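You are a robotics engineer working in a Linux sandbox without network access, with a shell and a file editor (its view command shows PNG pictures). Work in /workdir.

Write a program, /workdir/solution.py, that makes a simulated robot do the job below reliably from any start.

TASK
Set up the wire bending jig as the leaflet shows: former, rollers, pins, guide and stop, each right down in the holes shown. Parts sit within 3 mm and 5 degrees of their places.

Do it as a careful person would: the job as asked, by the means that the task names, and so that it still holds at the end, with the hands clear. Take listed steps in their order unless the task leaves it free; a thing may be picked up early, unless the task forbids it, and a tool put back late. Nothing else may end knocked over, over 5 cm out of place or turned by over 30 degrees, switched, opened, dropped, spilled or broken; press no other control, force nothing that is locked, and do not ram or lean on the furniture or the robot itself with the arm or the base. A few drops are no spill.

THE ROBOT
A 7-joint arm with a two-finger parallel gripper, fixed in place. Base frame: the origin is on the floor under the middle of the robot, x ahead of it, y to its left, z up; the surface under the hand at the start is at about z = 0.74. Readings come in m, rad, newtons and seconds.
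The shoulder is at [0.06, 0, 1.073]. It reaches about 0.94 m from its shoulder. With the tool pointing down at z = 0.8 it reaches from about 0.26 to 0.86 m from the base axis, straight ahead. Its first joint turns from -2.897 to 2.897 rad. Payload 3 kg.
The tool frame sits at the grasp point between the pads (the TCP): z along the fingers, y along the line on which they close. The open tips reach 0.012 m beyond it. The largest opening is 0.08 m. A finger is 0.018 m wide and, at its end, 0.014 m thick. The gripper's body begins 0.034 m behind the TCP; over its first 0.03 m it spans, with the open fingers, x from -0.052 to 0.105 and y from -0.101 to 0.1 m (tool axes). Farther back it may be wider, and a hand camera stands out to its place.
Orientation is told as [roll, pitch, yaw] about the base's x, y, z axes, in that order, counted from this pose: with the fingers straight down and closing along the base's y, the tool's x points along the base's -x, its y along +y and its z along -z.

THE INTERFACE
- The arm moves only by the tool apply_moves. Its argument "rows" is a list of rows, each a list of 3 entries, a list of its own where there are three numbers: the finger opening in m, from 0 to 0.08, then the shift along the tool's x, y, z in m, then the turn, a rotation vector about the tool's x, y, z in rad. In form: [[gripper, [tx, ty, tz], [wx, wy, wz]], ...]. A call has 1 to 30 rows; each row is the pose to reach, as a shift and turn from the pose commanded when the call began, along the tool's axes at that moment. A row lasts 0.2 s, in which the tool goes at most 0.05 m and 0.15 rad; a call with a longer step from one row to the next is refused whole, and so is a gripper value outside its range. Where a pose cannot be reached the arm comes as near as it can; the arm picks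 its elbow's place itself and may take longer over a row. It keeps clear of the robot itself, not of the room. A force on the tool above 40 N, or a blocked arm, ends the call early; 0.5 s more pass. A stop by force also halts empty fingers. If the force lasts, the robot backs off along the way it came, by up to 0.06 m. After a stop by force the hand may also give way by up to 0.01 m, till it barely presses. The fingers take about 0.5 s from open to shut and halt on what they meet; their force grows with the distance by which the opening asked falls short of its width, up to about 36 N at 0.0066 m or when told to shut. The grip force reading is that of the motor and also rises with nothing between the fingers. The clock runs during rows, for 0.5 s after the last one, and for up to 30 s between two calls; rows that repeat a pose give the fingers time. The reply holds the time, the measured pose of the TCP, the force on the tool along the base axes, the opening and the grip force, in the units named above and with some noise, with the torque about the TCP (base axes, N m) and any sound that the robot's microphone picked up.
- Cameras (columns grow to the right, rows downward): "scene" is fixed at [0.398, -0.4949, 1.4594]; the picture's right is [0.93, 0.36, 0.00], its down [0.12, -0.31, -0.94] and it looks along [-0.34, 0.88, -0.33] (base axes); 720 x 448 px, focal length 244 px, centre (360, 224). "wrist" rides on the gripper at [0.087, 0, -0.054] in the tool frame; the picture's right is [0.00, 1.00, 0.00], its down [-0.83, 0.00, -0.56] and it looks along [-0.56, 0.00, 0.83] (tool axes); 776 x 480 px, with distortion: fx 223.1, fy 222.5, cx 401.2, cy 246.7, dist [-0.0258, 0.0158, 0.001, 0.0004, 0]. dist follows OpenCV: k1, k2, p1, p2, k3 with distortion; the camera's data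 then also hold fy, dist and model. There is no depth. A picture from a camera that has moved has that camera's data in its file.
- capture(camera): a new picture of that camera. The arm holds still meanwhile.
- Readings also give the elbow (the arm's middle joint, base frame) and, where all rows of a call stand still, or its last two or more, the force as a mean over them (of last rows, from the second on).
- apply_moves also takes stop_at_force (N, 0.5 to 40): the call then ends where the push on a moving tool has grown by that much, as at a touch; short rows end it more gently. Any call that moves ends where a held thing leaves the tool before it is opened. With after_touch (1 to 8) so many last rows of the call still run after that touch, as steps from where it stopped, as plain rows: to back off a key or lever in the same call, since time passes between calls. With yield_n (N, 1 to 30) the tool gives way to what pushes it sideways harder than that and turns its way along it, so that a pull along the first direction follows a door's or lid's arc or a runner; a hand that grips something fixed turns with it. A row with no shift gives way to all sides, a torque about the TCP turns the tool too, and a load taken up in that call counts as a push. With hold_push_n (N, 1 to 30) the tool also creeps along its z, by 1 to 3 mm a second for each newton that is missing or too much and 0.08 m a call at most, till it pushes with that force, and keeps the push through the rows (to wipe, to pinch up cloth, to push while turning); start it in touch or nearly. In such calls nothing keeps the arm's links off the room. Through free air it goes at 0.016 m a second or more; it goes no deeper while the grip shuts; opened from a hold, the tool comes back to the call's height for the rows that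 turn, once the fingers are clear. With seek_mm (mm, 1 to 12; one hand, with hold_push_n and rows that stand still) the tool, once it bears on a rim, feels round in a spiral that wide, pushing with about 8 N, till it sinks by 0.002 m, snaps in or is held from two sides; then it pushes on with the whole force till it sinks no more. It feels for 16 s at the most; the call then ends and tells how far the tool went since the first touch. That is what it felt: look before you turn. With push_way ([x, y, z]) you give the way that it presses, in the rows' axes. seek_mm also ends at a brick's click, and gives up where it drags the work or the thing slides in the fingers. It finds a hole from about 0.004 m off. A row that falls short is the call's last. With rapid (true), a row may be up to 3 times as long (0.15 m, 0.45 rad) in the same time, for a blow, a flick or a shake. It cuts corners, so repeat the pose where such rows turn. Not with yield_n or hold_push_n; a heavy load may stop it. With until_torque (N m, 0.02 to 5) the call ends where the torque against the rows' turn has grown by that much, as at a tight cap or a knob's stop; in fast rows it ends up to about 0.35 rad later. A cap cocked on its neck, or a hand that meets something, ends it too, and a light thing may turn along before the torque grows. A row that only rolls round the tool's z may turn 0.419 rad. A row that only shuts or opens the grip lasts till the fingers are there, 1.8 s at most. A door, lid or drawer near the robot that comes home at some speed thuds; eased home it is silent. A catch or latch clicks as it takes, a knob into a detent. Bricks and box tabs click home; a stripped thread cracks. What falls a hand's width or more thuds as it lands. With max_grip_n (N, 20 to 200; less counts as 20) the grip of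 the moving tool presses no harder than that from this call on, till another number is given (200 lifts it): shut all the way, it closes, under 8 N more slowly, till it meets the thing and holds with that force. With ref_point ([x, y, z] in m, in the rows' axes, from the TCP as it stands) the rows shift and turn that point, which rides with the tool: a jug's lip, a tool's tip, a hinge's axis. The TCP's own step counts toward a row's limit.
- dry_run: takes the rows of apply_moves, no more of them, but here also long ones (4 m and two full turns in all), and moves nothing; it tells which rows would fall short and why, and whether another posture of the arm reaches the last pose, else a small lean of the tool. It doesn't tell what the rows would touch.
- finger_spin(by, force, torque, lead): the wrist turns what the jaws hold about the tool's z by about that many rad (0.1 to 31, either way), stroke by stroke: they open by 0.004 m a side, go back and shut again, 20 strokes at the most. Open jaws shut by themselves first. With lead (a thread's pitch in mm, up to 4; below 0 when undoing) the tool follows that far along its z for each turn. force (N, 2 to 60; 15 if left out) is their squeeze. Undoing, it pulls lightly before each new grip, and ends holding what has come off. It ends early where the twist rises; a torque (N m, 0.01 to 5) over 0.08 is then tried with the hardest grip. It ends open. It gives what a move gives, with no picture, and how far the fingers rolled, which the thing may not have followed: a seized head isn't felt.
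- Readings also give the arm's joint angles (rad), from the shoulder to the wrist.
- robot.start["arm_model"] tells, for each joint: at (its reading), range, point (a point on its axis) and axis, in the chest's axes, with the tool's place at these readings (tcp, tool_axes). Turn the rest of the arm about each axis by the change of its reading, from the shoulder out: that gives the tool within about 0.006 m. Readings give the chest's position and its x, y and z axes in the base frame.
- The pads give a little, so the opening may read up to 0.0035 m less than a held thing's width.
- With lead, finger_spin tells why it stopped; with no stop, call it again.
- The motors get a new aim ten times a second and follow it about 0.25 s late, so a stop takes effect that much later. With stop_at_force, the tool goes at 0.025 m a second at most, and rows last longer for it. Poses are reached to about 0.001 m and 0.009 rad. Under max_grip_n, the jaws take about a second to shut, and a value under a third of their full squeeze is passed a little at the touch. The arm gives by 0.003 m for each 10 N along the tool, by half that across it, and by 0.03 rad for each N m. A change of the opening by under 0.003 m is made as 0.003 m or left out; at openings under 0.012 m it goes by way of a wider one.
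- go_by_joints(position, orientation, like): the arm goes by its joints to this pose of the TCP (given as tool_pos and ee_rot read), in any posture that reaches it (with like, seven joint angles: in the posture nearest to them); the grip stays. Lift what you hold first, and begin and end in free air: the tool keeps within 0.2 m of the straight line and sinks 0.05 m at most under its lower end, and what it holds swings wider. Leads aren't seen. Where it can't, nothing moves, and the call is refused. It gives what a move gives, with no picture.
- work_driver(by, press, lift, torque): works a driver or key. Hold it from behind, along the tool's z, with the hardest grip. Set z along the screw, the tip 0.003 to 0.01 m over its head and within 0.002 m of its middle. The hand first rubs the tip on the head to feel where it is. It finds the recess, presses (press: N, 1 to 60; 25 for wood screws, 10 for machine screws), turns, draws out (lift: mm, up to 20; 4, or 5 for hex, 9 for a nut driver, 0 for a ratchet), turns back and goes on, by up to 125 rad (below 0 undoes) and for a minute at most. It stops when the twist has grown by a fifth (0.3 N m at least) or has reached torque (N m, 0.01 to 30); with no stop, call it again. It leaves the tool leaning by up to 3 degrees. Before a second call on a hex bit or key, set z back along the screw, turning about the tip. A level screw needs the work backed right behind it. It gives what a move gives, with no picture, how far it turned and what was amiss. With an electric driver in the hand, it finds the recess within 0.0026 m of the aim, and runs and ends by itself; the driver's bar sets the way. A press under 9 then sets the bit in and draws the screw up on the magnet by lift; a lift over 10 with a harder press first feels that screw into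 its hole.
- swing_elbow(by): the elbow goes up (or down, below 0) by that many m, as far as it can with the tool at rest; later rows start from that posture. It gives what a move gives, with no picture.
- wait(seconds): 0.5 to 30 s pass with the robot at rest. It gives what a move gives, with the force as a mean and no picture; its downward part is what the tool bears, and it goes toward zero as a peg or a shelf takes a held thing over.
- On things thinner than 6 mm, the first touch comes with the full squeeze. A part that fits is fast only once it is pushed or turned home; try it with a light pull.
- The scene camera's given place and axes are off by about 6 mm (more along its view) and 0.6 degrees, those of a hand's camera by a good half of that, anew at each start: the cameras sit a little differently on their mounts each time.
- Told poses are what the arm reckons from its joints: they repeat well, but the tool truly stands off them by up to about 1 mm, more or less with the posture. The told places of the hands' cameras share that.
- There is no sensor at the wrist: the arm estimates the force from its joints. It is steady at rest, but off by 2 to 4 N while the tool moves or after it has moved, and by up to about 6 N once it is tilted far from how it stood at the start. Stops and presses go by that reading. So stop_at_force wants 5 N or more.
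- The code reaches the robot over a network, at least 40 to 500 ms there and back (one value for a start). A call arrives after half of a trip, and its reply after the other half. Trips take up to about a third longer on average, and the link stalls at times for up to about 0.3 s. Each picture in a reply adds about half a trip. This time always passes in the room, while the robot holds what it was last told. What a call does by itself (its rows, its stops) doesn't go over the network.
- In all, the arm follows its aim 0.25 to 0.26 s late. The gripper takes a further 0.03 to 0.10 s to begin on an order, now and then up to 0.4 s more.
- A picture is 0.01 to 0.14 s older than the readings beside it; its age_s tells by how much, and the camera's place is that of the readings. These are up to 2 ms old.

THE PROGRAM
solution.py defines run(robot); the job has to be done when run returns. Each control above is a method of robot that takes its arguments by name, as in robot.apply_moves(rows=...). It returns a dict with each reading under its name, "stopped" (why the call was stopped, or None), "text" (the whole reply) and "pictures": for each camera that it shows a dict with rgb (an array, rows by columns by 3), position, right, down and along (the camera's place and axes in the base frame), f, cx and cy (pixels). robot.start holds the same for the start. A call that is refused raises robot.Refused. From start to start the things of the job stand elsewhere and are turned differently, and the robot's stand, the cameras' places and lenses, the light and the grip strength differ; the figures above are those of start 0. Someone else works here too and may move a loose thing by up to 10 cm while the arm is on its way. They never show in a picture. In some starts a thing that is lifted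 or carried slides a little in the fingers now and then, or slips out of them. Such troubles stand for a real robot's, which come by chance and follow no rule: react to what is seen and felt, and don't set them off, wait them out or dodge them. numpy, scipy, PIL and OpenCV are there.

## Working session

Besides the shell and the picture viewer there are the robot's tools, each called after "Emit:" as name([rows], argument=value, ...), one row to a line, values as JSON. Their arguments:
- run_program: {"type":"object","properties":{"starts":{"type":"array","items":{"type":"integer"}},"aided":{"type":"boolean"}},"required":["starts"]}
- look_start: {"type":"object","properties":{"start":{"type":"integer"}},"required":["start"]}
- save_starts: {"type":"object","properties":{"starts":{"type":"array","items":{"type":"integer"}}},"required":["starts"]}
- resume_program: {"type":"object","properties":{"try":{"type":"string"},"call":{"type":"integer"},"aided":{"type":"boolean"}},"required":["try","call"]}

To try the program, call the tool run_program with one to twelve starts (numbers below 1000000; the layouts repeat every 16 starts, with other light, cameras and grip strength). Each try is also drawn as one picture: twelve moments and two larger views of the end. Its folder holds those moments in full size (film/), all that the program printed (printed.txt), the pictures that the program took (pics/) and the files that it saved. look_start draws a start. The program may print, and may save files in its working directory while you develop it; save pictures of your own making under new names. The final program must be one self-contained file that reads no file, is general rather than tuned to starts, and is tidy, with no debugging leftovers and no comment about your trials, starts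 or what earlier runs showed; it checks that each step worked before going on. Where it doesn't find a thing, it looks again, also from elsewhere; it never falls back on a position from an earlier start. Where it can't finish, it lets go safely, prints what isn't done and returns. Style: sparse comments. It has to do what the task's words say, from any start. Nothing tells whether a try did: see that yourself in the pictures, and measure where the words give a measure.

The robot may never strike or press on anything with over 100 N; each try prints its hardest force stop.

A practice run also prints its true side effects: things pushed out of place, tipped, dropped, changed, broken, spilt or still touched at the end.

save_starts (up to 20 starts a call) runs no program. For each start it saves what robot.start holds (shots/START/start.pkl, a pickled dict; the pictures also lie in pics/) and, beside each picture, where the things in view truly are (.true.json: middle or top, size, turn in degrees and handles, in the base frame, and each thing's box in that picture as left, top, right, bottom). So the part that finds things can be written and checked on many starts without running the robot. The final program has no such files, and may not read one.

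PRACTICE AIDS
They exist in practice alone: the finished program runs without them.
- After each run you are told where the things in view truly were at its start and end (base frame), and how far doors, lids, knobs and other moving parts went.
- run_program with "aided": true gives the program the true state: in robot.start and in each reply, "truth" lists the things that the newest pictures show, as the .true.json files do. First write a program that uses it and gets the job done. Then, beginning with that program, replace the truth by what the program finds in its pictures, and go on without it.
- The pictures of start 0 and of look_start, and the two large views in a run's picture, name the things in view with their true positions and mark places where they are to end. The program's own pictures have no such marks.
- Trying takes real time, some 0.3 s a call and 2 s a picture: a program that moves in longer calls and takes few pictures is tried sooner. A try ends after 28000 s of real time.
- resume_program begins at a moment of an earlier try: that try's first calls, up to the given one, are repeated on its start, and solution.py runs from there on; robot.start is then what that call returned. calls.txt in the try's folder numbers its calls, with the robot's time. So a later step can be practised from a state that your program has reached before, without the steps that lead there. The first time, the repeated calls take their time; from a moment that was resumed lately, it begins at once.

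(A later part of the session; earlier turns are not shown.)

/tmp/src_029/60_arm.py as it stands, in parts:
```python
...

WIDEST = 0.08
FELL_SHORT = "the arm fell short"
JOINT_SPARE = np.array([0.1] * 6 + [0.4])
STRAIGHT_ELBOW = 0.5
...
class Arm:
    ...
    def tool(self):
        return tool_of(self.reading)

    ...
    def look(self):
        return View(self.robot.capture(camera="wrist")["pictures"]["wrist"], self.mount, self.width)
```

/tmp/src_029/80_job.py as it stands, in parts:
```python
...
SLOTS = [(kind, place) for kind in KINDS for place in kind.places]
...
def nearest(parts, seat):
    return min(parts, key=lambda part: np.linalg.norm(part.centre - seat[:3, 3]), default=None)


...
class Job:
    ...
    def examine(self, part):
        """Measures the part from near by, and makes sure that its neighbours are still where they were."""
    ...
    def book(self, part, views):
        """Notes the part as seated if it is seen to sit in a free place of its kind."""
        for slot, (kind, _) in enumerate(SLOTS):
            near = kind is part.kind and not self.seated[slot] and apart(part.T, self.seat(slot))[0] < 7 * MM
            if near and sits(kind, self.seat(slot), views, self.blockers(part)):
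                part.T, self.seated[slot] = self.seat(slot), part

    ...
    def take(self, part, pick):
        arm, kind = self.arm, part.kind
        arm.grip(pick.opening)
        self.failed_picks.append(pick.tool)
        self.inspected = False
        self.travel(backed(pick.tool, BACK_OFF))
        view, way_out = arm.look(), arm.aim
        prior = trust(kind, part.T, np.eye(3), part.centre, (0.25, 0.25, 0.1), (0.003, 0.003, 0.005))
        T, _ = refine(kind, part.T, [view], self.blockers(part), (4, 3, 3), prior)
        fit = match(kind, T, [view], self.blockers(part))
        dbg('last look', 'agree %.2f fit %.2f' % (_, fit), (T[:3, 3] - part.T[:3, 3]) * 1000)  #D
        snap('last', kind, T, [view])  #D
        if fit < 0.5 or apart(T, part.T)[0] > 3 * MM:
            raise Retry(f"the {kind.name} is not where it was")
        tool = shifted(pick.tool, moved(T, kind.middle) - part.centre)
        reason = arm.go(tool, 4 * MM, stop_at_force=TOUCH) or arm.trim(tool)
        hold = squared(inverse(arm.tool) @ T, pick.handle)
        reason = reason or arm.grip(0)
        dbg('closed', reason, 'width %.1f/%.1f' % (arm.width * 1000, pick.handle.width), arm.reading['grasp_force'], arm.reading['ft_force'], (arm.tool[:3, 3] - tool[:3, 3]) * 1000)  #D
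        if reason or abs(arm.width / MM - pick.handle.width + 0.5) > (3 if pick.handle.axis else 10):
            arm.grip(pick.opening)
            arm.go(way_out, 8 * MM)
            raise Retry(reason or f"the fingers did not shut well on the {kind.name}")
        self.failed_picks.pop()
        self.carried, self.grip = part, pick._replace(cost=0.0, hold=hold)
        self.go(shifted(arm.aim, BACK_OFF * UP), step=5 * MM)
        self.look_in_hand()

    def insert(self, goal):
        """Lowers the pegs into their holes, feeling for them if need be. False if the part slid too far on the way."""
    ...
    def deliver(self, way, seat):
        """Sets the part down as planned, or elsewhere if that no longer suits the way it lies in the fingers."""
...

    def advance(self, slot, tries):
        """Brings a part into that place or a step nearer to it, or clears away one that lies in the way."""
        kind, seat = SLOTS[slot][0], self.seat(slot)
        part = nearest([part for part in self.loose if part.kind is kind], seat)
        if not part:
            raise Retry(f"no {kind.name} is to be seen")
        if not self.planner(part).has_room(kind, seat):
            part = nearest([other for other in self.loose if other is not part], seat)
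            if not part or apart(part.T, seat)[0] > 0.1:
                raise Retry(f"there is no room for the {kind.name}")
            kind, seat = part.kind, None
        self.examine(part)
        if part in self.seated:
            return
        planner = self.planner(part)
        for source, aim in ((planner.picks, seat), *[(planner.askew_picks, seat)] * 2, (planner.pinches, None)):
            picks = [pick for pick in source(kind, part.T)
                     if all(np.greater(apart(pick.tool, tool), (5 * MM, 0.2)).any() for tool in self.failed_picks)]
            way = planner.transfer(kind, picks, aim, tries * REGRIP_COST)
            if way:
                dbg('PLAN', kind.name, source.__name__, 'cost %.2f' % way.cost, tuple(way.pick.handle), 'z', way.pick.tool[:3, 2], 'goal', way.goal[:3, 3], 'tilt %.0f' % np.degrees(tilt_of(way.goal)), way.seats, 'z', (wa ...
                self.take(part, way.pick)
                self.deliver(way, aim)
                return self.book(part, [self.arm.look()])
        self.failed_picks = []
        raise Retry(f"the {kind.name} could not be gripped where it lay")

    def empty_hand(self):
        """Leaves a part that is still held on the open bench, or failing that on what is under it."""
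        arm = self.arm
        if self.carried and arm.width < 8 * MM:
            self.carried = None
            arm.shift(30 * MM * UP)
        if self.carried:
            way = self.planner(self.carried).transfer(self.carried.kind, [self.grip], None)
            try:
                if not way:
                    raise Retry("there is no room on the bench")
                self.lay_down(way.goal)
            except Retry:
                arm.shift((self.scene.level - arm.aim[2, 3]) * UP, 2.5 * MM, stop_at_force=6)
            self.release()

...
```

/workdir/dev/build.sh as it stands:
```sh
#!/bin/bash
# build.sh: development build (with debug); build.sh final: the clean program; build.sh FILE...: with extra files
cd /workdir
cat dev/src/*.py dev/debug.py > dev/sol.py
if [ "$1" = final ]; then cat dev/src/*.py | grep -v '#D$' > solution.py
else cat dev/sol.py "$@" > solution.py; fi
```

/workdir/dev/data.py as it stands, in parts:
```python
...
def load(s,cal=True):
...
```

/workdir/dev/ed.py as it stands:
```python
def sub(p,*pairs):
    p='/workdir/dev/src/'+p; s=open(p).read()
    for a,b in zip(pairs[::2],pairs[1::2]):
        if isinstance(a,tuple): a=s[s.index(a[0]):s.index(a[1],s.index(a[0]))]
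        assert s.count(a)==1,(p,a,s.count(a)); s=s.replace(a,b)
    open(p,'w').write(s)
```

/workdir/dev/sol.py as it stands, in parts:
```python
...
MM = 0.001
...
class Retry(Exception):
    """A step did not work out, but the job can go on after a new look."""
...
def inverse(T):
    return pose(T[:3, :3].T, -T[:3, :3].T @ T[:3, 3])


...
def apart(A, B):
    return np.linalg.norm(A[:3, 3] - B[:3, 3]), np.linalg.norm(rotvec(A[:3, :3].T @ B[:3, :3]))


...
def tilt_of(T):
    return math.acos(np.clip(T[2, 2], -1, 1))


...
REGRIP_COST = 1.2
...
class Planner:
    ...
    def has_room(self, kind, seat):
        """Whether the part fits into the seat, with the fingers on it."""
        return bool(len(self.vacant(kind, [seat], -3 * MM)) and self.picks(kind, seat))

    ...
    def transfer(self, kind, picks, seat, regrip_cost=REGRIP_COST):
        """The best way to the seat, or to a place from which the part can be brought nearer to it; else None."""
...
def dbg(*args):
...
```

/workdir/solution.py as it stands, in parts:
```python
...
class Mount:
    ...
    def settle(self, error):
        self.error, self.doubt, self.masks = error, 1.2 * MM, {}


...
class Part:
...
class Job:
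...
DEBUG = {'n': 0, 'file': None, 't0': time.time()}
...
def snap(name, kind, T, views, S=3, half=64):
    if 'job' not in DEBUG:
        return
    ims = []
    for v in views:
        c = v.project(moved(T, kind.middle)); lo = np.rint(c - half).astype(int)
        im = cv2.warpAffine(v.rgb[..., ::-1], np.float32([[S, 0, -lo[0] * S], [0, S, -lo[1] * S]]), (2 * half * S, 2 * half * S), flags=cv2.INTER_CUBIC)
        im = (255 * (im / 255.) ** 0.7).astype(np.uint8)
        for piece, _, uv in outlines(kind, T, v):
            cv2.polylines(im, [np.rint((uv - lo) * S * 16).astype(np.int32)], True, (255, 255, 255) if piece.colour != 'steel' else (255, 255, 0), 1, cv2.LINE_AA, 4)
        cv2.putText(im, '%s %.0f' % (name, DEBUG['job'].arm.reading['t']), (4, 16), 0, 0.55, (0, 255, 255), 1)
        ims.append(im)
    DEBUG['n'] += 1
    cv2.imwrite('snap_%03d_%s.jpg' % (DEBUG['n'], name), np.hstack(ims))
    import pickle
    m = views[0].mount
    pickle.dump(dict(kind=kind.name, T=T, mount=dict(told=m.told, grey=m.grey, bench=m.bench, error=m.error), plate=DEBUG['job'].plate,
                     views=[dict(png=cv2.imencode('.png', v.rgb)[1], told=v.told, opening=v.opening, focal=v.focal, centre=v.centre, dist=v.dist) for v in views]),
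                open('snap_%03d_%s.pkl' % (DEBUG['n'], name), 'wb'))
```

```bash
cd /workdir && cp -r dev/src /tmp/src_ctx10 && python - <<'E'
import sys
sys.path.insert(0,'dev')
from ed import sub
sub('60_arm.py', 'WIDEST = 0.08\n', 'WIDEST = 0.08\nEMPTY = 4 * MM\n')
sub('80_job.py',
 'if self.carried and arm.width < 8 * MM:', 'if self.carried and arm.width < EMPTY:',
 '''        if reason or abs(arm.width / MM - pick.handle.width + 0.5) > (3 if pick.handle.axis else 10):
''', '''        misfit = abs(arm.width / MM - pick.handle.width + 0.5) > (3 if pick.handle.axis else 10)
        if reason or misfit or arm.width < EMPTY:
''',
 ('    def advance(self, slot, tries):', '    def empty_hand(self):'),
'''    def move(self, part, seat, tries):
        """Brings the part into the seat or a step nearer; with no seat, to the open bench. False if no grip suits."""
        self.examine(part)
        if part in self.seated:
            return True
        kind, planner = part.kind, self.planner(part)
        for source, aim in ((planner.picks, seat), *[(planner.askew_picks, seat)] * 2, (planner.pinches, None)):
            picks = [pick for pick in source(kind, part.T)
                     if all(np.greater(apart(pick.tool, tool), (5 * MM, 0.2)).any() for tool in self.failed_picks)]
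            way = planner.transfer(kind, picks, aim, tries * REGRIP_COST)
            if way:
                dbg('PLAN', kind.name, source.__name__, 'cost %.2f' % way.cost, tuple(way.pick.handle), 'z', way.pick.tool[:3, 2], 'goal', way.goal[:3, 3], 'tilt %.0f' % np.degrees(tilt_of(way.goal)), way.seats, 'z', (way.goal @ inverse(way.pick.hold))[:3, 2])  #D
                self.take(part, way.pick)
                self.deliver(way, aim)
                self.book(part, [self.arm.look()])
                return True
        self.failed_picks = []
        return False

    def advance(self, slot, tries):
        """Moves a part toward that place, or clears away another that leaves no room to grip or to seat it."""
        kind, seat = SLOTS[slot][0], self.seat(slot)
        part = nearest([part for part in self.loose if part.kind is kind], seat)
        if not part:
            raise Retry(f"no {kind.name} is to be seen")
        seatable = self.planner(part).has_room(kind, seat)
        if seatable and self.move(part, seat, tries):
            return
        cramped = part.T if seatable else seat
        other = nearest([other for other in self.loose if other is not part], cramped)
        if not (other and apart(other.T, cramped)[0] < 0.1 and self.move(other, None, tries)):
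            raise Retry(f"there is no room to {'grip' if seatable else 'seat'} the {kind.name}")

''')
E
cat dev/ed.py; sed -n '/def move/,/def attempt/p' dev/src/80_job.py | cut -c1-150; ls; ls tries 2>/dev/null | tail -20; cat dev/lg.sh; cat dev/x3.py | head -60
```

```text
def sub(p,*pairs):
    p='/workdir/dev/src/'+p; s=open(p).read()
    for a,b in zip(pairs[::2],pairs[1::2]):
        if isinstance(a,tuple): a=s[s.index(a[0]):s.index(a[1],s.index(a[0]))]
        assert s.count(a)==1,(p,a,s.count(a)); s=s.replace(a,b)
    open(p,'w').write(s)
    def move(self, part, seat, tries):
        """Brings the part into the seat or a step nearer; with no seat, to the open bench. False if no grip suits."""
        self.examine(part)
        if part in self.seated:
            return True
        kind, planner = part.kind, self.planner(part)
        for source, aim in ((planner.picks, seat), *[(planner.askew_picks, seat)] * 2, (planner.pinches, None)):
            picks = [pick for pick in source(kind, part.T)
                     if all(np.greater(apart(pick.tool, tool), (5 * MM, 0.2)).any() for tool in self.failed_picks)]
            way = planner.transfer(kind, picks, aim, tries * REGRIP_COST)
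            if way:
                dbg('PLAN', kind.name, source.__name__, 'cost %.2f' % way.cost, tuple(way.pick.handle), 'z', way.pick.tool[:3, 2], 'goal', way.goal[:3
                self.take(part, way.pick)
                self.deliver(way, aim)
                self.book(part, [self.arm.look()])
                return True
        self.failed_picks = []
        return False

    def advance(self, slot, tries):
        """Moves a part toward that place, or clears away another that leaves no room to grip or to seat it."""
        kind, seat = SLOTS[slot][0], self.seat(slot)
        part = nearest([part for part in self.loose if part.kind is kind], seat)
        if not part:
            raise Retry(f"no {kind.name} is to be seen")
        seatable = self.planner(part).has_room(kind, seat)
        if seatable and self.move(part, seat, tries):
            return
        cramped = part.T if seatable else seat
        other = nearest([other for other in self.loose if other is not part], cramped)
        if not (other and apart(other.T, cramped)[0] < 0.1 and self.move(other, None, tries)):
            raise Retry(f"there is no room to {'grip' if seatable else 'seat'} the {kind.name}")

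    def empty_hand(self):
        """Leaves a part that is still held on the open bench, or failing that on what is under it."""
        arm = self.arm
        if self.carried and arm.width < EMPTY:
            self.carried = None
            arm.shift(30 * MM * UP)
        if self.carried:
            way = self.planner(self.carried).transfer(self.carried.kind, [self.grip], None)
            try:
                if not way:
                    raise Retry("there is no room on the bench")
                self.lay_down(way.goal)
            except Retry:
                arm.shift((self.scene.level - arm.aim[2, 3]) * UP, 2.5 * MM, stop_at_force=6)
            self.release()

    def attempt(self, step, done):
dev
pics
runs
shots
solution.py
start0
v
#!/bin/bash
# lg.sh RUN FROM TO [grep -v pattern]
awk -v a=$2 -v b=$3 '$1>=a && $1<=b {$2="";$3=""; print}' runs/$1/debug.txt | grep -vE "elbow|trim|align${4:+|$4}" | sed -E 's/np.float64//g; s/array//g; s/stopped in row/row/; s/the commanded pose is now the measured one//; s/ +/ /g; s/\[ /[/g' | cut -c1-${W:-170}


_advance = Job.advance
NUDGED = set()


def advance(self, slot, tries):
    if slot not in NUDGED:
        NUDGED.add(slot)
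        kind, seat = SLOTS[slot][0], self.seat(slot)
        part = min([p for p in self.loose if p.kind is kind], key=lambda part: np.linalg.norm(part.centre - seat[:3, 3]))
        self.examine(part)
        push = self.planner(part).push(kind, part.T)
        dbg('FORCED', kind.name, part.centre, 'tilt %.0f' % np.degrees(tilt_of(part.T)), push and (push[0][:3, 3], push[1][:3, 3], push[0][:3, 2]))
        if push:
            self.nudge(*push)
            raise Retry('forced nudge')
    return _advance(self, slot, tries)


Job.advance = advance
```

```bash
cd /workdir && ls runs | tail -15; ls runs/029_start86 | head -20; sed -n 265,275p runs/029_start86/calls.txt | cut -c1-150; W=170 dev/lg.sh 029_start86 440 560 "sight|lag"
```

```text
026_start68
027_start68
028_start68
029_start68
029_start76
029_start77
029_start78
029_start79
029_start80
029_start81
029_start82
029_start83
029_start84
029_start85
029_start86
calls.txt
debug.txt
film
film.png
pics
printed.txt
snap_001_examine.jpg
snap_001_examine.pkl
snap_002_last.jpg
snap_002_last.pkl
snap_003_hand.jpg
snap_003_hand.pkl
snap_004_hand.jpg
snap_004_hand.pkl
snap_005_sits.jpg
snap_005_sits.pkl
snap_006_examine.jpg
snap_006_examine.pkl
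snap_007_last.jpg
snap_007_last.pkl
265 499.8 s apply_moves
266 502.2 s apply_moves
267 503.9 s apply_moves
268 507.9 s apply_moves
269 511.8 s apply_moves
270 513.5 s apply_moves
271 513.7 s capture
272 516.2 s apply_moves
273 517.5 s swing_elbow
274 517.7 s capture
275 519.9 s apply_moves
452.6 survey [('stop', [0.758, 0.257, 0.768], 0), ('guide', [0.644, 0.428, 0.768], 0), ('pin', [0.405, 0.159, 0.747], 90)]
476.4 examine pin fit 0.99 (([390.838, 152.441, 748.084]), 'tilt 90.0')
476.4 PLAN pin picks cost 1.73 (0, 25, 0, 'round', 14.6, 0.1) z [-0.678 -0.357 -0.643] goal [0.6 -0.113 0.76 ] tilt 0 True z [-0.643 0.005 -0.766]
486.3 last look agree 0.90 fit 0.97 [-0.388 -0.257 0.028]
492.6 closed None width 14.1/14.6 31.4 [-0.2, 1.0, -1.1] [0.701 0.087 0.282]
495.4 hand score 2.66 fit 0.98 [0.739 -0.086 -0.815] [-0.001 -0. -0.001] width 14.1
502.2 off ((0.08014834728598258), (0.24891633983537675)) row 9: the held thing left th
502.2 RETRY row 9: the held thing left the tool; 
538.0 survey [('stop', [0.758, 0.257, 0.768], 0), ('guide', [0.644, 0.429, 0.768], 0), ('pin', [0.527, -0.049, 0.747], 90)]
```

```bash
cd /workdir && cat > dev/x6.py <<'E'


DEBUG['limit'] = 3500


def meet_plate(self):
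    import pickle
    d = pickle.load(open('/workdir/runs/029_start86/snap_001_examine.pkl', 'rb'))
    m = self.arm.mount
    m.told, m.grey, m.bench = d['mount']['told'], d['mount']['grey'], d['mount']['bench']
    m.settle(d['mount']['error'])
    self.plate = d['plate']
    for slot in range(4):
        part = Part(SLOTS[slot][0], self.seat(slot))
        self.parts.append(part)
        self.seated[slot] = part


Job.meet_plate = meet_plate
E
python - <<'E'
import pickle,numpy as np
d=pickle.load(open('/workdir/runs/029_start86/snap_001_examine.pkl','rb'))
m=d['mount']
s=open('/workdir/dev/x6.py').read()
lit=repr(dict(plate=np.array(d['plate']).tolist(), mount={k:np.array(v).tolist() for k,v in m.items()}))
s=s.replace("""    import pickle
    d = pickle.load(open('/workdir/runs/029_start86/snap_001_examine.pkl', 'rb'))
""", "    d = "+lit+"\n")
s=s.replace("m.told, m.grey, m.bench = d['mount']['told'], d['mount']['grey'], d['mount']['bench']","m.told, m.grey, m.bench = np.array(d['mount']['told']), np.float32(d['mount']['grey']), np.float32(d['mount']['bench'])")
s=s.replace("m.settle(d['mount']['error'])","m.settle(np.array(d['mount']['error']))").replace("self.plate = d['plate']","self.plate = np.array(d['plate'])")
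open('/workdir/dev/x6.py','w').write(s)
E
grep -n "sits" runs/029_start86/debug.txt | head; bash dev/build.sh dev/x6.py; python -c "import ast;ast.parse(open('solution.py').read())"
```

```text
32: 120.4   11  141 sits former agree 0.49 fit 0.91 [-0.143  0.351 -0.806] tilt 0.1
44: 173.7   15  198 sits roller agree 0.88 fit 0.97 [-0.045  0.115 -1.317] tilt 0.2
56: 230.1   18  252 sits roller agree 0.86 fit 0.91 [-0.134  0.007 -0.484] tilt 0.1
70: 303.3   22  327 sits pin agree 0.89 fit 0.97 [ 0.009  0.036 -0.467] tilt 0.0
183:1056.1  139 1158 sits guide agree 0.97 fit 0.98 [ 0.102  0.046 -0.343] tilt 0.1
195:1119.4  142 1236 sits stop agree 0.98 fit 0.98 [ 0.004 -0.083  0.177] tilt 0.0
196:1149.4  143 1270 sits former agree 0.49 fit 0.54 [-0.073  0.141 -0.458] tilt 0.2
197:1149.4  143 1270 sits roller agree 0.72 fit 0.93 [ 0.115  0.07  -1.148] tilt 0.0
198:1149.4  143 1270 sits roller agree 0.58 fit 0.92 [-0.058  0.289 -1.046] tilt 0.3
199:1149.4  143 1270 sits pin agree 0.91 fit 0.99 [-0.026  0.096 -0.373] tilt 0.2
```

Emit:
resume_program(try="029_start86", call=271)

```text
start 86: the program ran to its end; ended at 1120 s after 307 calls; force stops 0; side effects: none; picture: runs/030_start86/film.png
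truly, at the start (base frame, m): bow former middle [0.685, 0.36, 0.768], turned -90.0 degrees; brass roller middle [0.7, 0.167, 0.764], turned -33.0 degrees; brass roller middle [0.667, 0.296, 0.76], turned 124.0 degrees; bending pin middle [0.542, 0.299, 0.758], turned -168.0 degrees; bending pin middle [0.381, 0.188, 0.764], turned -64.0 degrees; wire guide middle [0.643, 0.43, 0.761], turned -45.0 degrees; stop block middle [0.758, 0.26, 0.761], turned 61.0 degrees; feeder cone middle [0.545, -0.285, 0.757], turned -90.0 degrees; mesh tube middle [0.655, -0.285, 0.795], turned -90.0 degrees
truly, at the end (base frame, m): bow former middle [0.625, -0.021, 0.77], turned -90.0 degrees; brass roller middle [0.675, -0.063, 0.77], turned -69.0 degrees; brass roller middle [0.575, -0.063, 0.77], turned 117.0 degrees; bending pin middle [0.6, -0.113, 0.77], turned 98.0 degrees; bending pin middle [0.65, -0.113, 0.77], turned -114.0 degrees; wire guide middle [0.663, -0.163, 0.767], turned 180.0 degrees; stop block middle [0.588, -0.188, 0.767], turned 0.0 degrees; feeder cone middle [0.545, -0.285, 0.757], turned -90.0 degrees; mesh tube middle [0.655, -0.285, 0.795], turned -90.0 degrees
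Looking again: stopped in row 6: the held thing left the tool; the commanded pose is 
Looking again: stopped in row 4: the held thing left the tool; the commanded pose is 
The jig is set up.
```

```bash
cd /workdir && W=200 dev/lg.sh 030_start86 500 1200 "sight|lag"
```

```text
538.4 survey [('stop', [0.758, 0.258, 0.768], 0), ('guide', [0.644, 0.429, 0.768], 0), ('pin', [0.526, -0.049, 0.747], 90)]
564.5 examine pin fit 0.97 (([519.404, -60.671, 748.284]), 'tilt 90.0')
564.5 PLAN pin pinches cost 6.31 (0, 0, 0, None, (48.0), 0) z [-0.011 0.098 -0.995] goal [0.45 0.11 0.747] tilt 90 False z [-0.338 -0.081 -0.938]
585.1 last look agree 0.79 fit 0.96 [-0.131 0.234 -0.009]
591.5 closed None width 47.1/48.0 30.6 [2.9, 0.1, -2.0] [0.255 -0.336 -0.371]
594.3 hand score 2.90 fit 0.99 [0.011 0.018 0.151] [-0. -0. 0.] width 47.1
608.5 off ((0.004215853784919917), (0.007142472145079702)) row 18: the force on the tool
608.5 laid [1.047 0.78 1.009] [0.9, 0.2, 0.2]
632.9 examine pin fit 0.98 (([450.659, 110.566, 747.758]), 'tilt 90.0')
632.9 PLAN pin picks cost 1.94 (0, 25, 0, 'round', 14.6, 0.1) z [0.008 0.766 -0.643] goal [0.6 -0.113 0.76 ] tilt 0 True z [-0.643 0.005 -0.766]
639.9 last look agree 0.80 fit 0.97 [-0.128 0.715 0.035]
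646.5 closed None width 14.1/14.6 31.2 [0.1, -0.5, -2.0] [0.045 0.716 0.504]
649.2 hand score 2.45 fit 0.95 [2.024 -0.129 -1.836] [-0.001 -0.001 -0.001] width 14.1
651.6 off ((0.021496848487586363), (0.6127697372523786)) row 6: the held thing left th
651.6 RETRY row 6: the held thing left the tool; 
682.4 survey [('stop', [0.758, 0.257, 0.768], 0), ('guide', [0.644, 0.428, 0.768], 0), ('pin', [0.467, 0.067, 0.749], 90)]
707.3 examine pin fit 0.97 (([454.062, 79.51 , 748.391]), 'tilt 90.0')
707.3 PLAN pin picks cost 3.38 (0, 17, 0, 'round', 14.6, 0) z [-0.571 0.511 -0.643] goal [0.6 -0.113 0.76 ] tilt 0 True z [0.458 0.451 -0.766]
714.3 last look agree 0.94 fit 0.98 [-0.486 0.294 0.019]
721.0 closed None width 14.1/14.6 30.7 [-0.5, 1.7, 0.1] [-0.158 -0.337 0.278]
723.8 hand score 2.56 fit 0.98 [0.353 -0.012 -0.415] [0. -0. -0.] width 14.1
729.8 off ((0.11413367989710055), (0.7035743550275998)) row 4: the held thing left th
729.8 RETRY row 4: the held thing left the tool; 
758.4 survey [('pin', [0.523, -0.004, 0.755], 113), ('stop', [0.758, 0.257, 0.768], 0), ('guide', [0.644, 0.429, 0.769], 0)]
783.1 examine pin fit 0.98 (([540.677, -3.035, 761.587]), 'tilt 116.2')
783.1 PLAN pin picks cost 19.51 (0, 10, None, 'round', 14.6, 0.3) z [-0.066 0.001 -0.998] goal [0.423 0.258 0.747] tilt 90 False z [-0.433 -0.25 -0.866]
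794.5 last look agree 0.82 fit 0.97 [-0.104 0.128 0.011]
800.6 closed None width 14.1/14.6 30.8 [2.2, 1.0, -1.2] [0.024 0.241 -0.116]
803.4 hand score 2.72 fit 0.97 [0.031 -0.108 -0.245] [-0.001 -0. 0.001] width 14.1
813.8 off ((0.004303374872182999), (0.0011849875992711062)) row 18: the force on the tool
813.8 laid [0.251 -0.274 1.287] [0.0, 0.4, 0.0]
841.0 examine pin fit 0.99 (([422.344, 256.87 , 747.884]), 'tilt 90.0')
841.0 PLAN pin picks cost 8.44 (0, 25, 0, 'round', 14.6, 0.1) z [0.297 0.169 -0.94 ] goal [0.676 0.011 0.76 ] tilt 0 True z [-0.25 -0.906 -0.342]
853.9 last look agree 0.92 fit 0.93 [0.188 0.04 0.038]
860.3 closed None width 13.7/14.6 31.5 [3.4, 1.0, -2.3] [0.28 -0.824 0.718]
863.0 hand score 2.17 fit 0.83 [-0.05 -0.02 -0.138] [-0. -0. 0.] width 13.7
871.5 hand score 2.08 fit 0.78 [0.144 -0.006 0.13 ] [-0. 0. 0.] width 13.7
876.8 off ((0.020340112897076105), (0.0072990612518781485)) row 9: the force on the tool
876.8 insert pin row 9: the force on [1.124 0.52 12.335] [2.5, 0.9, -0.6]
885.5 off ((0.014344685427014447), (0.012894349445830606)) row 5: it sank and bears agai
885.5 SEEK [0.124 3.92 -1.565] [0.2, -1.1, -0.2] row 5: it sank and bears again, or is held from two sides; 
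908.5 examine pin fit 0.99 (([674.873, 11.619, 759.41 ]), 'tilt 0.0')
908.5 PLAN pin picks cost 0.12 (0, 25, 0, 'round', 14.6, 0.1) z [0. -0. -1.] goal [0.6 -0.113 0.76 ] tilt 0 True z [0. 0. -1.]
919.1 last look agree 0.99 fit 0.97 [0.174 -0.084 0.008]
925.3 closed None width 14.4/14.6 30.9 [3.4, -1.0, 0.0] [0.26 0.256 -0.118]
928.1 hand score 2.76 fit 0.94 [0.022 -0.059 -0.627] [0. -0. 0.] width 14.4
935.9 hand score 2.72 fit 0.97 [0.032 -0.067 1.635] [0. -0.001 0. ] width 14.1
942.6 off ((0.0077510248190657376), (0.002167576164343277)) row 16: the force on the tool
942.6 insert pin row 16: the force o [-0.068 0.034 -0.332] [2.7, -1.7, 2.2]
946.1 sits pin agree 0.78 fit 0.94 [-0.048 -0.09 -0.271] tilt 0.0
968.9 examine guide fit 0.99 (([642.739, 429.497, 754.045]), 'tilt 0.0')
968.9 PLAN guide picks cost 0.30 (0, 18, 0, 'x', 43.4, 0.05) z [0. -0. -1.] goal [0.662 -0.164 0.76 ] tilt 0 True z [0. 0. -1.]
978.3 last look agree 0.96 fit 0.99 [0.018 -0.159 -0.066]
984.7 closed None width 44.1/43.4 30.7 [2.0, 0.4, -0.5] [-0.551 -0.434 0.421]
987.5 hand score 2.74 fit 0.98 [-0.077 -0.21 -0.56 ] [0. -0.001 -0. ] width 44.1
1004.9 hand score 2.71 fit 0.95 [-0.038 -0.22 0.113] [0. 0. -0.001] width 44.1
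1011.9 off ((0.008007717975345113), (0.0054321260807822114)) row 17: the force on the tool
1011.9 insert guide row 17: the force o [0.148 -0.025 -0.011] [0.6, -0.7, -0.4]
1015.5 sits guide agree 0.96 fit 0.98 [0.123 0.029 -0.299] tilt 0.1
1032.9 examine stop fit 0.96 (([757.977, 259.435, 753.899]), 'tilt 0.0')
1032.9 PLAN stop picks cost 0.36 (0, 24, 0, 'x', 43.4, 0.2) z [0.076 -0.043 -0.996] goal [0.587 -0.188 0.76 ] tilt 0 True z [-0.001 -0.087 -0.996]
1044.3 last look agree 0.99 fit 0.98 [-0.293 0.255 -0.055]
1050.7 closed None width 44.1/43.4 30.9 [2.0, 0.0, -1.5] [-0.859 -0.426 -0.033]
1053.4 hand score 2.58 fit 0.89 [-0.059 -0.142 -0.36 ] [0. -0.001 -0. ] width 44.1
1069.7 hand score 2.14 fit 0.78 [-0.001 -0.108 0.032] [0. -0.001 -0. ] width 44.1
1074.9 off ((0.019436551352390776), (0.0037897136494174487)) row 8: the force on the tool
1074.9 insert stop row 8: the force on [-0.119 -0.255 11.853] [2.1, -0.3, -2.7]
1078.3 off ((0.012208193969625471), (0.0029999999999999957)) row 5: it sank and bears agai
1078.3 SEEK [0.081 0.145 -0.347] [1.7, 0.4, -3.7] row 5: it sank and bears again, or is held from two sides; 
1081.9 sits stop agree 0.99 fit 0.97 [0.168 -0.121 0.548] tilt 0.2
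1114.3 sits former agree 0.40 fit 0.67 [0.075 0.066 -0.284] tilt 0.4
1114.3 sits roller agree 0.64 fit 0.93 [0.068 0.035 -0.578] tilt 0.1
1114.3 sits roller agree 0.57 fit 0.93 [0.099 0.11 -0.605] tilt 0.1
1114.3 sits pin agree 0.91 fit 0.99 [-0.107 0.141 -0.035] tilt 0.3
1114.3 sits pin agree 0.87 fit 0.97 [-0.268 0.202 -0.128] tilt 0.3
1114.3 sits guide agree 0.94 fit 0.98 [0.026 -0.065 0.079] tilt 0.0
1114.3 sits stop agree 0.78 fit 0.97 [-0.04 -0.057 -0.031] tilt 0.1
```

View /workdir/runs/030_start86/film.png

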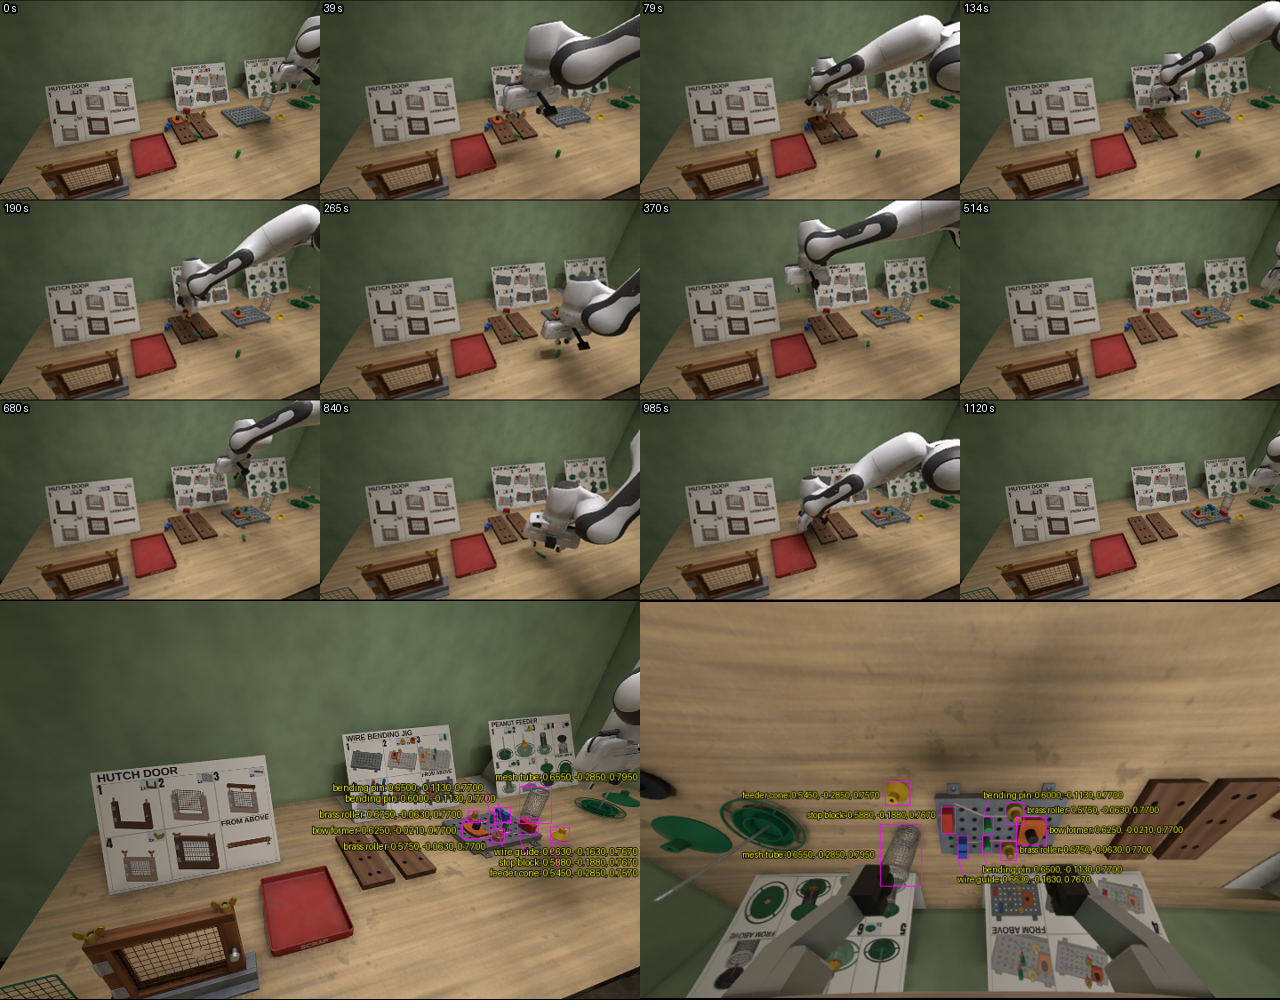

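```bash
cd /workdir && cat > dev/z14.py <<'E'
import glob,re,collections,sys
rows=[]
for f in sorted(glob.glob('runs/0*_start*/debug.txt')):
    run=f.split('/')[1]
    if int(run[:3]) not in (17,18,19,24,29,30): continue
    cur=None; L=[]
    for l in open(f):
        if ' PLAN ' in l:
            m=re.search(r'PLAN (\w+) (\w+)? ?cost ([\d.]+) \((.*?)\) z \[(.*?)\]',l)
            cur=dict(run=run,t=float(l.split()[0]),kind=m.group(1),src=m.group(2),handle=m.group(4).replace('np.float64',''),z=[float(x) for x in m.group(5).split()],drop=False,closed=False,slides=[]) if m else None
            if cur: L.append(cur)
        elif cur and ' closed None' in l: cur['closed']=True
        elif cur and 'hand score' in l:
            m=re.search(r'\[(.*?)\]',l); v=[float(x) for x in m.group(1).split()]; cur['slides'].append(round((v[0]**2+v[2]**2)**.5,1))
        elif cur and 'RETRY' in l and ('left the tool' in l or 'not in the fingers' in l): cur['drop']=True
    L=[c for c in L if c['closed']]
    tr=any(c['drop'] or max(c['slides']+[0])>2 for c in L)
    for c in L: c['tr']=tr
    rows+=L
    if any(c['drop'] for c in L): print(run,' '.join('%s%s%s'%(c['kind'][0].upper() if c['z'][2]<-0.9 else c['kind'][0],'!' if c['drop'] else '','') for c in L))
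T=collections.defaultdict(lambda:[0,0])
for c in rows:
    if not c['tr']: continue
    k=(c['kind'],c['handle'][:26],'lean' if c['z'][2]>-0.9 else 'down'); T[k][0]+=1; T[k][1]+=c['drop']
for k in sorted(T): print(k,T[k])
E
python dev/z14.py
```

```text
017_start32 f! F R r R P P G S
017_start34 F! F R! R r R P P G S
017_start35 F R R! R r P P G s S
017_start40 F! F R R P P G! G s s S
017_start41 F! F R R P P! P G s! s S
017_start42 F R! R! R r R P p! p! p p! P G S
017_start43 F R R P P G S S! S
018_start38 F R! R! R R R P p G S
018_start39 F R! R! R R R P P! p P G S
018_start45 F R R P P G S! S
019_start48 f! F R R r P P G S
019_start50 F! F R r R P P G S! S
019_start52 F R R! R R R! R r P P G S
019_start61 F R R P P G S! s S
019_start63 F R R P P g! g S
024_start64 f! F R R r P! P P P G S! s! s! s S! s! s S! s S! S
024_start68 F F!
024_start72 F R R P P G s s!
024_start74 F! F R R r! R! R R P p P G S! S
029_start78 F R R P! P P! P P P G S
029_start80 f! F R R! R R P P G! G S! s S
029_start81 F r! R R r! R! R R P P G! G S S
029_start82 F R r! r R P P! P G S
029_start85 F R R! R! R R! r P P G! g G S
029_start86 F R R P P! p! p! G S P! p
030_start86 P p! p! P P P G S
('former', "0, 24, 12.6, 'round', 21.6", 'down') [19, 2]
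('former', "0, 24, 12.6, 'round', 21.6", 'lean') [2, 2]
('former', '0, 24, 12.6, None, 21.6, 0', 'down') [34, 4]
('former', '0, 24, 12.6, None, 21.6, 0', 'lean') [2, 2]
('guide', "0, 18, 0, 'x', 43.4, 0.05", 'down') [16, 2]
('guide', "0, 18, 0, 'x', 43.4, 0.05", 'lean') [1, 0]
('guide', '0, 18, 0, 0, 19.2, 0', 'down') [1, 0]
('guide', '0, 18, 0, 90, 43.4, 0.05', 'down') [18, 1]
('guide', '0, 18, 0, 90, 43.4, 0.05', 'lean') [4, 1]
('guide', "0, 24, 0, 'x', 43.4, 0.2", 'down') [4, 1]
('guide', '0, 25, 0, 90, 43.4, 0.2', 'down') [7, 0]
('pin', '0, 0, 0, None, (16.0), 0', 'down') [1, 1]
('pin', '0, 0, 0, None, (48.0), 0', 'down') [1, 0]
('pin', "0, 10, None, 'round', 14.6", 'down') [2, 0]
('pin', '0, 10, None, None, 14.6, 0', 'lean') [1, 0]
('pin', "0, 17, 0, 'round', 14.6, 0", 'down') [27, 3]
('pin', "0, 17, 0, 'round', 14.6, 0", 'lean') [1, 1]
('pin', '0, 17, 0, None, 14.6, 0', 'down') [39, 1]
('pin', '0, 17, 0, None, 14.6, 0', 'lean') [1, 0]
('pin', "0, 25, 0, 'round', 14.6, 0", 'down') [13, 2]
('pin', "0, 25, 0, 'round', 14.6, 0", 'lean') [5, 3]
('pin', '0, 25, 0, None, 14.6, 0.1', 'down') [18, 1]
('pin', '0, 25, 0, None, 14.6, 0.1', 'lean') [5, 3]
('roller', '0, 0, 0, None, (34.0), 0', 'down') [1, 1]
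('roller', "0, 10, 0, 'round', 30.6, 0", 'down') [12, 0]
('roller', '0, 10, 0, None, 30.6, 0', 'down') [17, 2]
('roller', "0, 25, 14.4, 'round', 15.7", 'down') [27, 3]
('roller', "0, 25, 14.4, 'round', 15.7", 'lean') [11, 4]
('roller', '0, 25, 14.4, None, 15.7, 0', 'down') [48, 7]
('roller', '0, 25, 14.4, None, 15.7, 0', 'lean') [12, 0]
('roller', "0, 7, None, 'round', 30.6,", 'down') [5, 2]
('roller', '0, 7, None, None, 30.6, 0.', 'down') [5, 1]
('stop', "0, 10, None, 'y', 19.2, 0.", 'lean') [1, 1]
('stop', "0, 18, 0, 'x', 43.4, 0.05", 'down') [15, 5]
('stop', "0, 18, 0, 'x', 43.4, 0.05", 'lean') [5, 2]
('stop', "0, 18, 0, 'y', 19.2, 0", 'down') [2, 0]
('stop', '0, 18, 0, 0, 19.2, 0', 'down') [2, 0]
('stop', '0, 18, 0, 90, 43.4, 0.05', 'down') [22, 3]
('stop', '0, 18, 0, 90, 43.4, 0.05', 'lean') [5, 1]
('stop', "0, 24, 0, 'x', 43.4, 0.2", 'down') [7, 1]
('stop', "0, 24, 0, 'x', 43.4, 0.2", 'lean') [3, 1]
('stop', '0, 25, 0, 90, 43.4, 0.2', 'down') [11, 1]
('stop', '0, 25, 0, 90, 43.4, 0.2', 'lean') [2, 0]
('stop', "12.5, 18, 0, 'y', 19.2, 0.", 'lean') [3, 0]
('stop', '12.5, 18, 0, 0, 19.2, 0.4', 'lean') [1, 0]
```

```bash
cd /workdir && bash dev/build.sh && cat dev/t16.py | head -50; (python dev/t16.py 16 17 18 19 20 21 22 23 > /tmp/t16a.txt 2>&1 &) ; timeout 560 python dev/t16.py 24 25 26 27 28 29 30 31 > /tmp/t16b.txt 2>&1; sleep 5; cat /tmp/t16a.txt /tmp/t16b.txt | cut -c1-170 | grep -vE " picks " | head -70
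```

```text
from data import *
poses=pickle.load(open('dev/poses.pkl','rb'))
np.set_printoptions(precision=2)
def lean(T): return '%2.0f(%+.0f,cam%+.1f)'%(np.degrees(math.acos(-T[2,2].clip(-1,1))),np.degrees(math.atan2(-T[1,2],-T[0,2])),T[2,0])
def chain_plan(D,pl,kind,T,seat,n=5,seed=0):
    o=[]; chance=np.random.default_rng(seed)
    for k in range(n):
        t0=time.time(); tag=''
        w=pl.transfer(kind,pl.picks(kind,T),seat,REGRIP_COST*(1+k))
        if not w: w=pl.transfer(kind,pl.askew_picks(kind,T),seat,REGRIP_COST*(1+k)); tag='ASKEW '
        if not w: o.append('NONE t%.0f %.0fs'%(np.degrees(tilt_of(T)),time.time()-t0)); return o,False
        direct=np.linalg.norm(w.goal[:3,3]-seat[:3,3])<1e-4
        G=w.goal@inverse(w.pick.hold)
        o.append(tag+'t%.0f c%.2f w%.0f+%.0f %s r%.1f ask%.0f -> %s %s %.1fs'%(np.degrees(tilt_of(T)),w.cost,w.pick.handle.width,w.pick.opening*1000-w.pick.handle.width,lean(w.pick.tool),1000*slack(w.pick.tool,hand_boxes(w.pick.opening),pl.obstacles)[0],np.degrees(apart(kind.nearest_alike(T,w.pick.tool@w.pick.hold),w.pick.tool@w.pick.hold)[1]),'seat' if direct else ('hole%s'%np.round(moved(inverse(D['plate']),w.goal[:3,3])[:2]*1000) if w.seats else 'bench%s t%.0f'%(np.round(w.goal[:2,3],2),np.degrees(tilt_of(w.goal)))),lean(G),time.time()-t0))
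        T=w.goal
        if direct: return o,True
    return o,False
if __name__=='__main__':
  for s in map(int,sys.argv[1:]):
    D=load(s); vs=D['views']['survey']+D['views']['cal']; sc=Scene(D['plate'],vs); ch=Chain(D['start'])
    parts=[Part(KN[t['name']],poses[s,k]) for k,t in enumerate(D['parts'])]
    if s==31: parts[0].T=pose(None,np.array(D['parts'][0]['centre'])-[0,0,0.0085])
    sc.find_things(parts); done=[]; print('==',s)
    for kind in KINDS:
        for place in kind.places:
            p=[p for p in parts if p.kind is kind and p not in done][0]; seat=D['plate']@place
            F=levelled(kind,p.T); p.T=p.T if F is None else F
            pl=Planner(ch,sc,[q for q in parts if q is not p],np.random.default_rng(0))
            o,ok=chain_plan(D,pl,kind,p.T,seat); p.T=seat
            done.append(p)
            if len(o)>1 or not ok or 'ASKEW' in o[0]: print('  ',kind.name,' | '.join(o),flush=True)
== 16
   former ASKEW t0 c3.46 w52+14 37(-169,cam+0.6) r0.3 ask8 -> seat 36(-0,cam+0.6) 5.7s
   roller t90 c5.03 w31+12  0(-180,cam+0.0) r4.3 ask0 -> bench[0.46 0.16] t90  0(-180,cam+0.0) 1.8s | t90 c2.60 w16+12 52(-132,cam+0.7) r0.5 ask0 -> seat 40(-30,cam-0.6) 
== 17
   roller t70 c4.85 w31+12 10(+178,cam-0.2) r6.8 ask0 -> bench[ 0.47 -0.25] t90 10(-30,cam+0.2) 2.1s | t90 c2.07 w31+12 25(-30,cam-0.4) r6.3 ask0 -> seat 65(-135,cam+0.9)
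   stop t0 c1.98 w19+12 15(+177,cam+0.3) r12.0 ask0 -> hole[ 38. -50.] 15(-90,cam+0.3) 1.7s | t0 c0.43 w43+12  5(+180,cam-0.1) r2.1 ask0 -> seat  5(+90,cam-0.1) 0.8s
== 18
   roller t110 c5.14 w31+12 20(-91,cam+0.3) r0.6 ask0 -> bench[ 0.41 -0.35] t90  0(-180,cam+0.0) 2.1s | t90 c1.94 w16+12 30(-60,cam-0.5) r1.5 ask0 -> seat 60(-135,cam+0.9
== 19
   roller t90 c4.80 w31+12  0(-180,cam+0.0) r4.6 ask0 -> bench[0.4  0.34] t90  0(-180,cam+0.0) 1.7s | t90 c1.23 w16+12 45(+60,cam+0.7) r6.3 ask0 -> seat 45(-45,cam-0.7) 1
   stop ASKEW t0 c3.80 w19+17 42(+170,cam+0.7) r12.0 ask16 -> hole[-88.  50.] 42(+90,cam+0.7) 8.0s | t0 c0.42 w43+12  0(-180,cam+0.0) r2.3 ask0 -> seat  0(-180,cam+0.0) 0
== 20
== 21
   roller t111 c5.26 w31+12  1(-91,cam-0.0) r8.6 ask0 -> bench[0.47 0.26] t90 20(+30,cam+0.3) 3.7s | t90 c5.04 w16+12 20(-150,cam-0.3) r6.3 ask0 -> hole[-25. -50.] 70(-13
== 24
   stop ASKEW t0 c4.39 w43+15 48(+136,cam+0.7) r0.5 ask12 -> bench[ 0.45 -0.01] t0 48(-0,cam+0.7) 6.7s | t0 c0.30 w43+12  5(-0,cam-0.1) r12.0 ask0 -> seat  5(+90,cam-0.1)
== 25
   stop t90 c4.89 w43+12 20(+157,cam-0.3) r0.9 ask0 -> bench[0.46 0.3 ] t0 70(+120,cam+0.9) 1.5s | t0 c0.22 w43+12  0(-180,cam+0.0) r12.0 ask0 -> seat  0(-180,cam+0.0) 0.
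== 26
   roller t110 c5.09 w31+12 20(-91,cam+0.3) r2.3 ask0 -> bench[0.39 0.36] t90  0(-180,cam+0.0) 2.5s | t90 c1.26 w16+12 50(+60,cam+0.8) r1.1 ask0 -> seat 40(-45,cam-0.6) 1
   pin t90 c3.55 w15+12 15(-179,cam-0.3) r1.4 ask0 -> hole[-100.  -50.] 75(+90,cam+1.0) 3.4s | t0 c0.12 w15+12  0(-180,cam+0.0) r10.9 ask0 -> seat  0(-180,cam+0.0) 1.4s
== 27
   stop t90 c4.76 w43+12 20(+179,cam-0.3) r0.9 ask0 -> bench[0.41 0.26] t0 70(+120,cam+0.9) 1.1s | t0 c0.38 w43+12  0(-180,cam+0.0) r12.0 ask0 -> seat  0(-180,cam+0.0) 0.
== 28
== 29
== 30
   roller t90 c4.12 w31+12 25(-96,cam-0.4) r1.4 ask0 -> hole[-25. -50.] 65(-135,cam+0.9) 2.6s | t0 c0.12 w16+12  0(-180,cam+0.0) r11.1 ask0 -> seat  0(-180,cam+0.0) 1.4s
== 31
```

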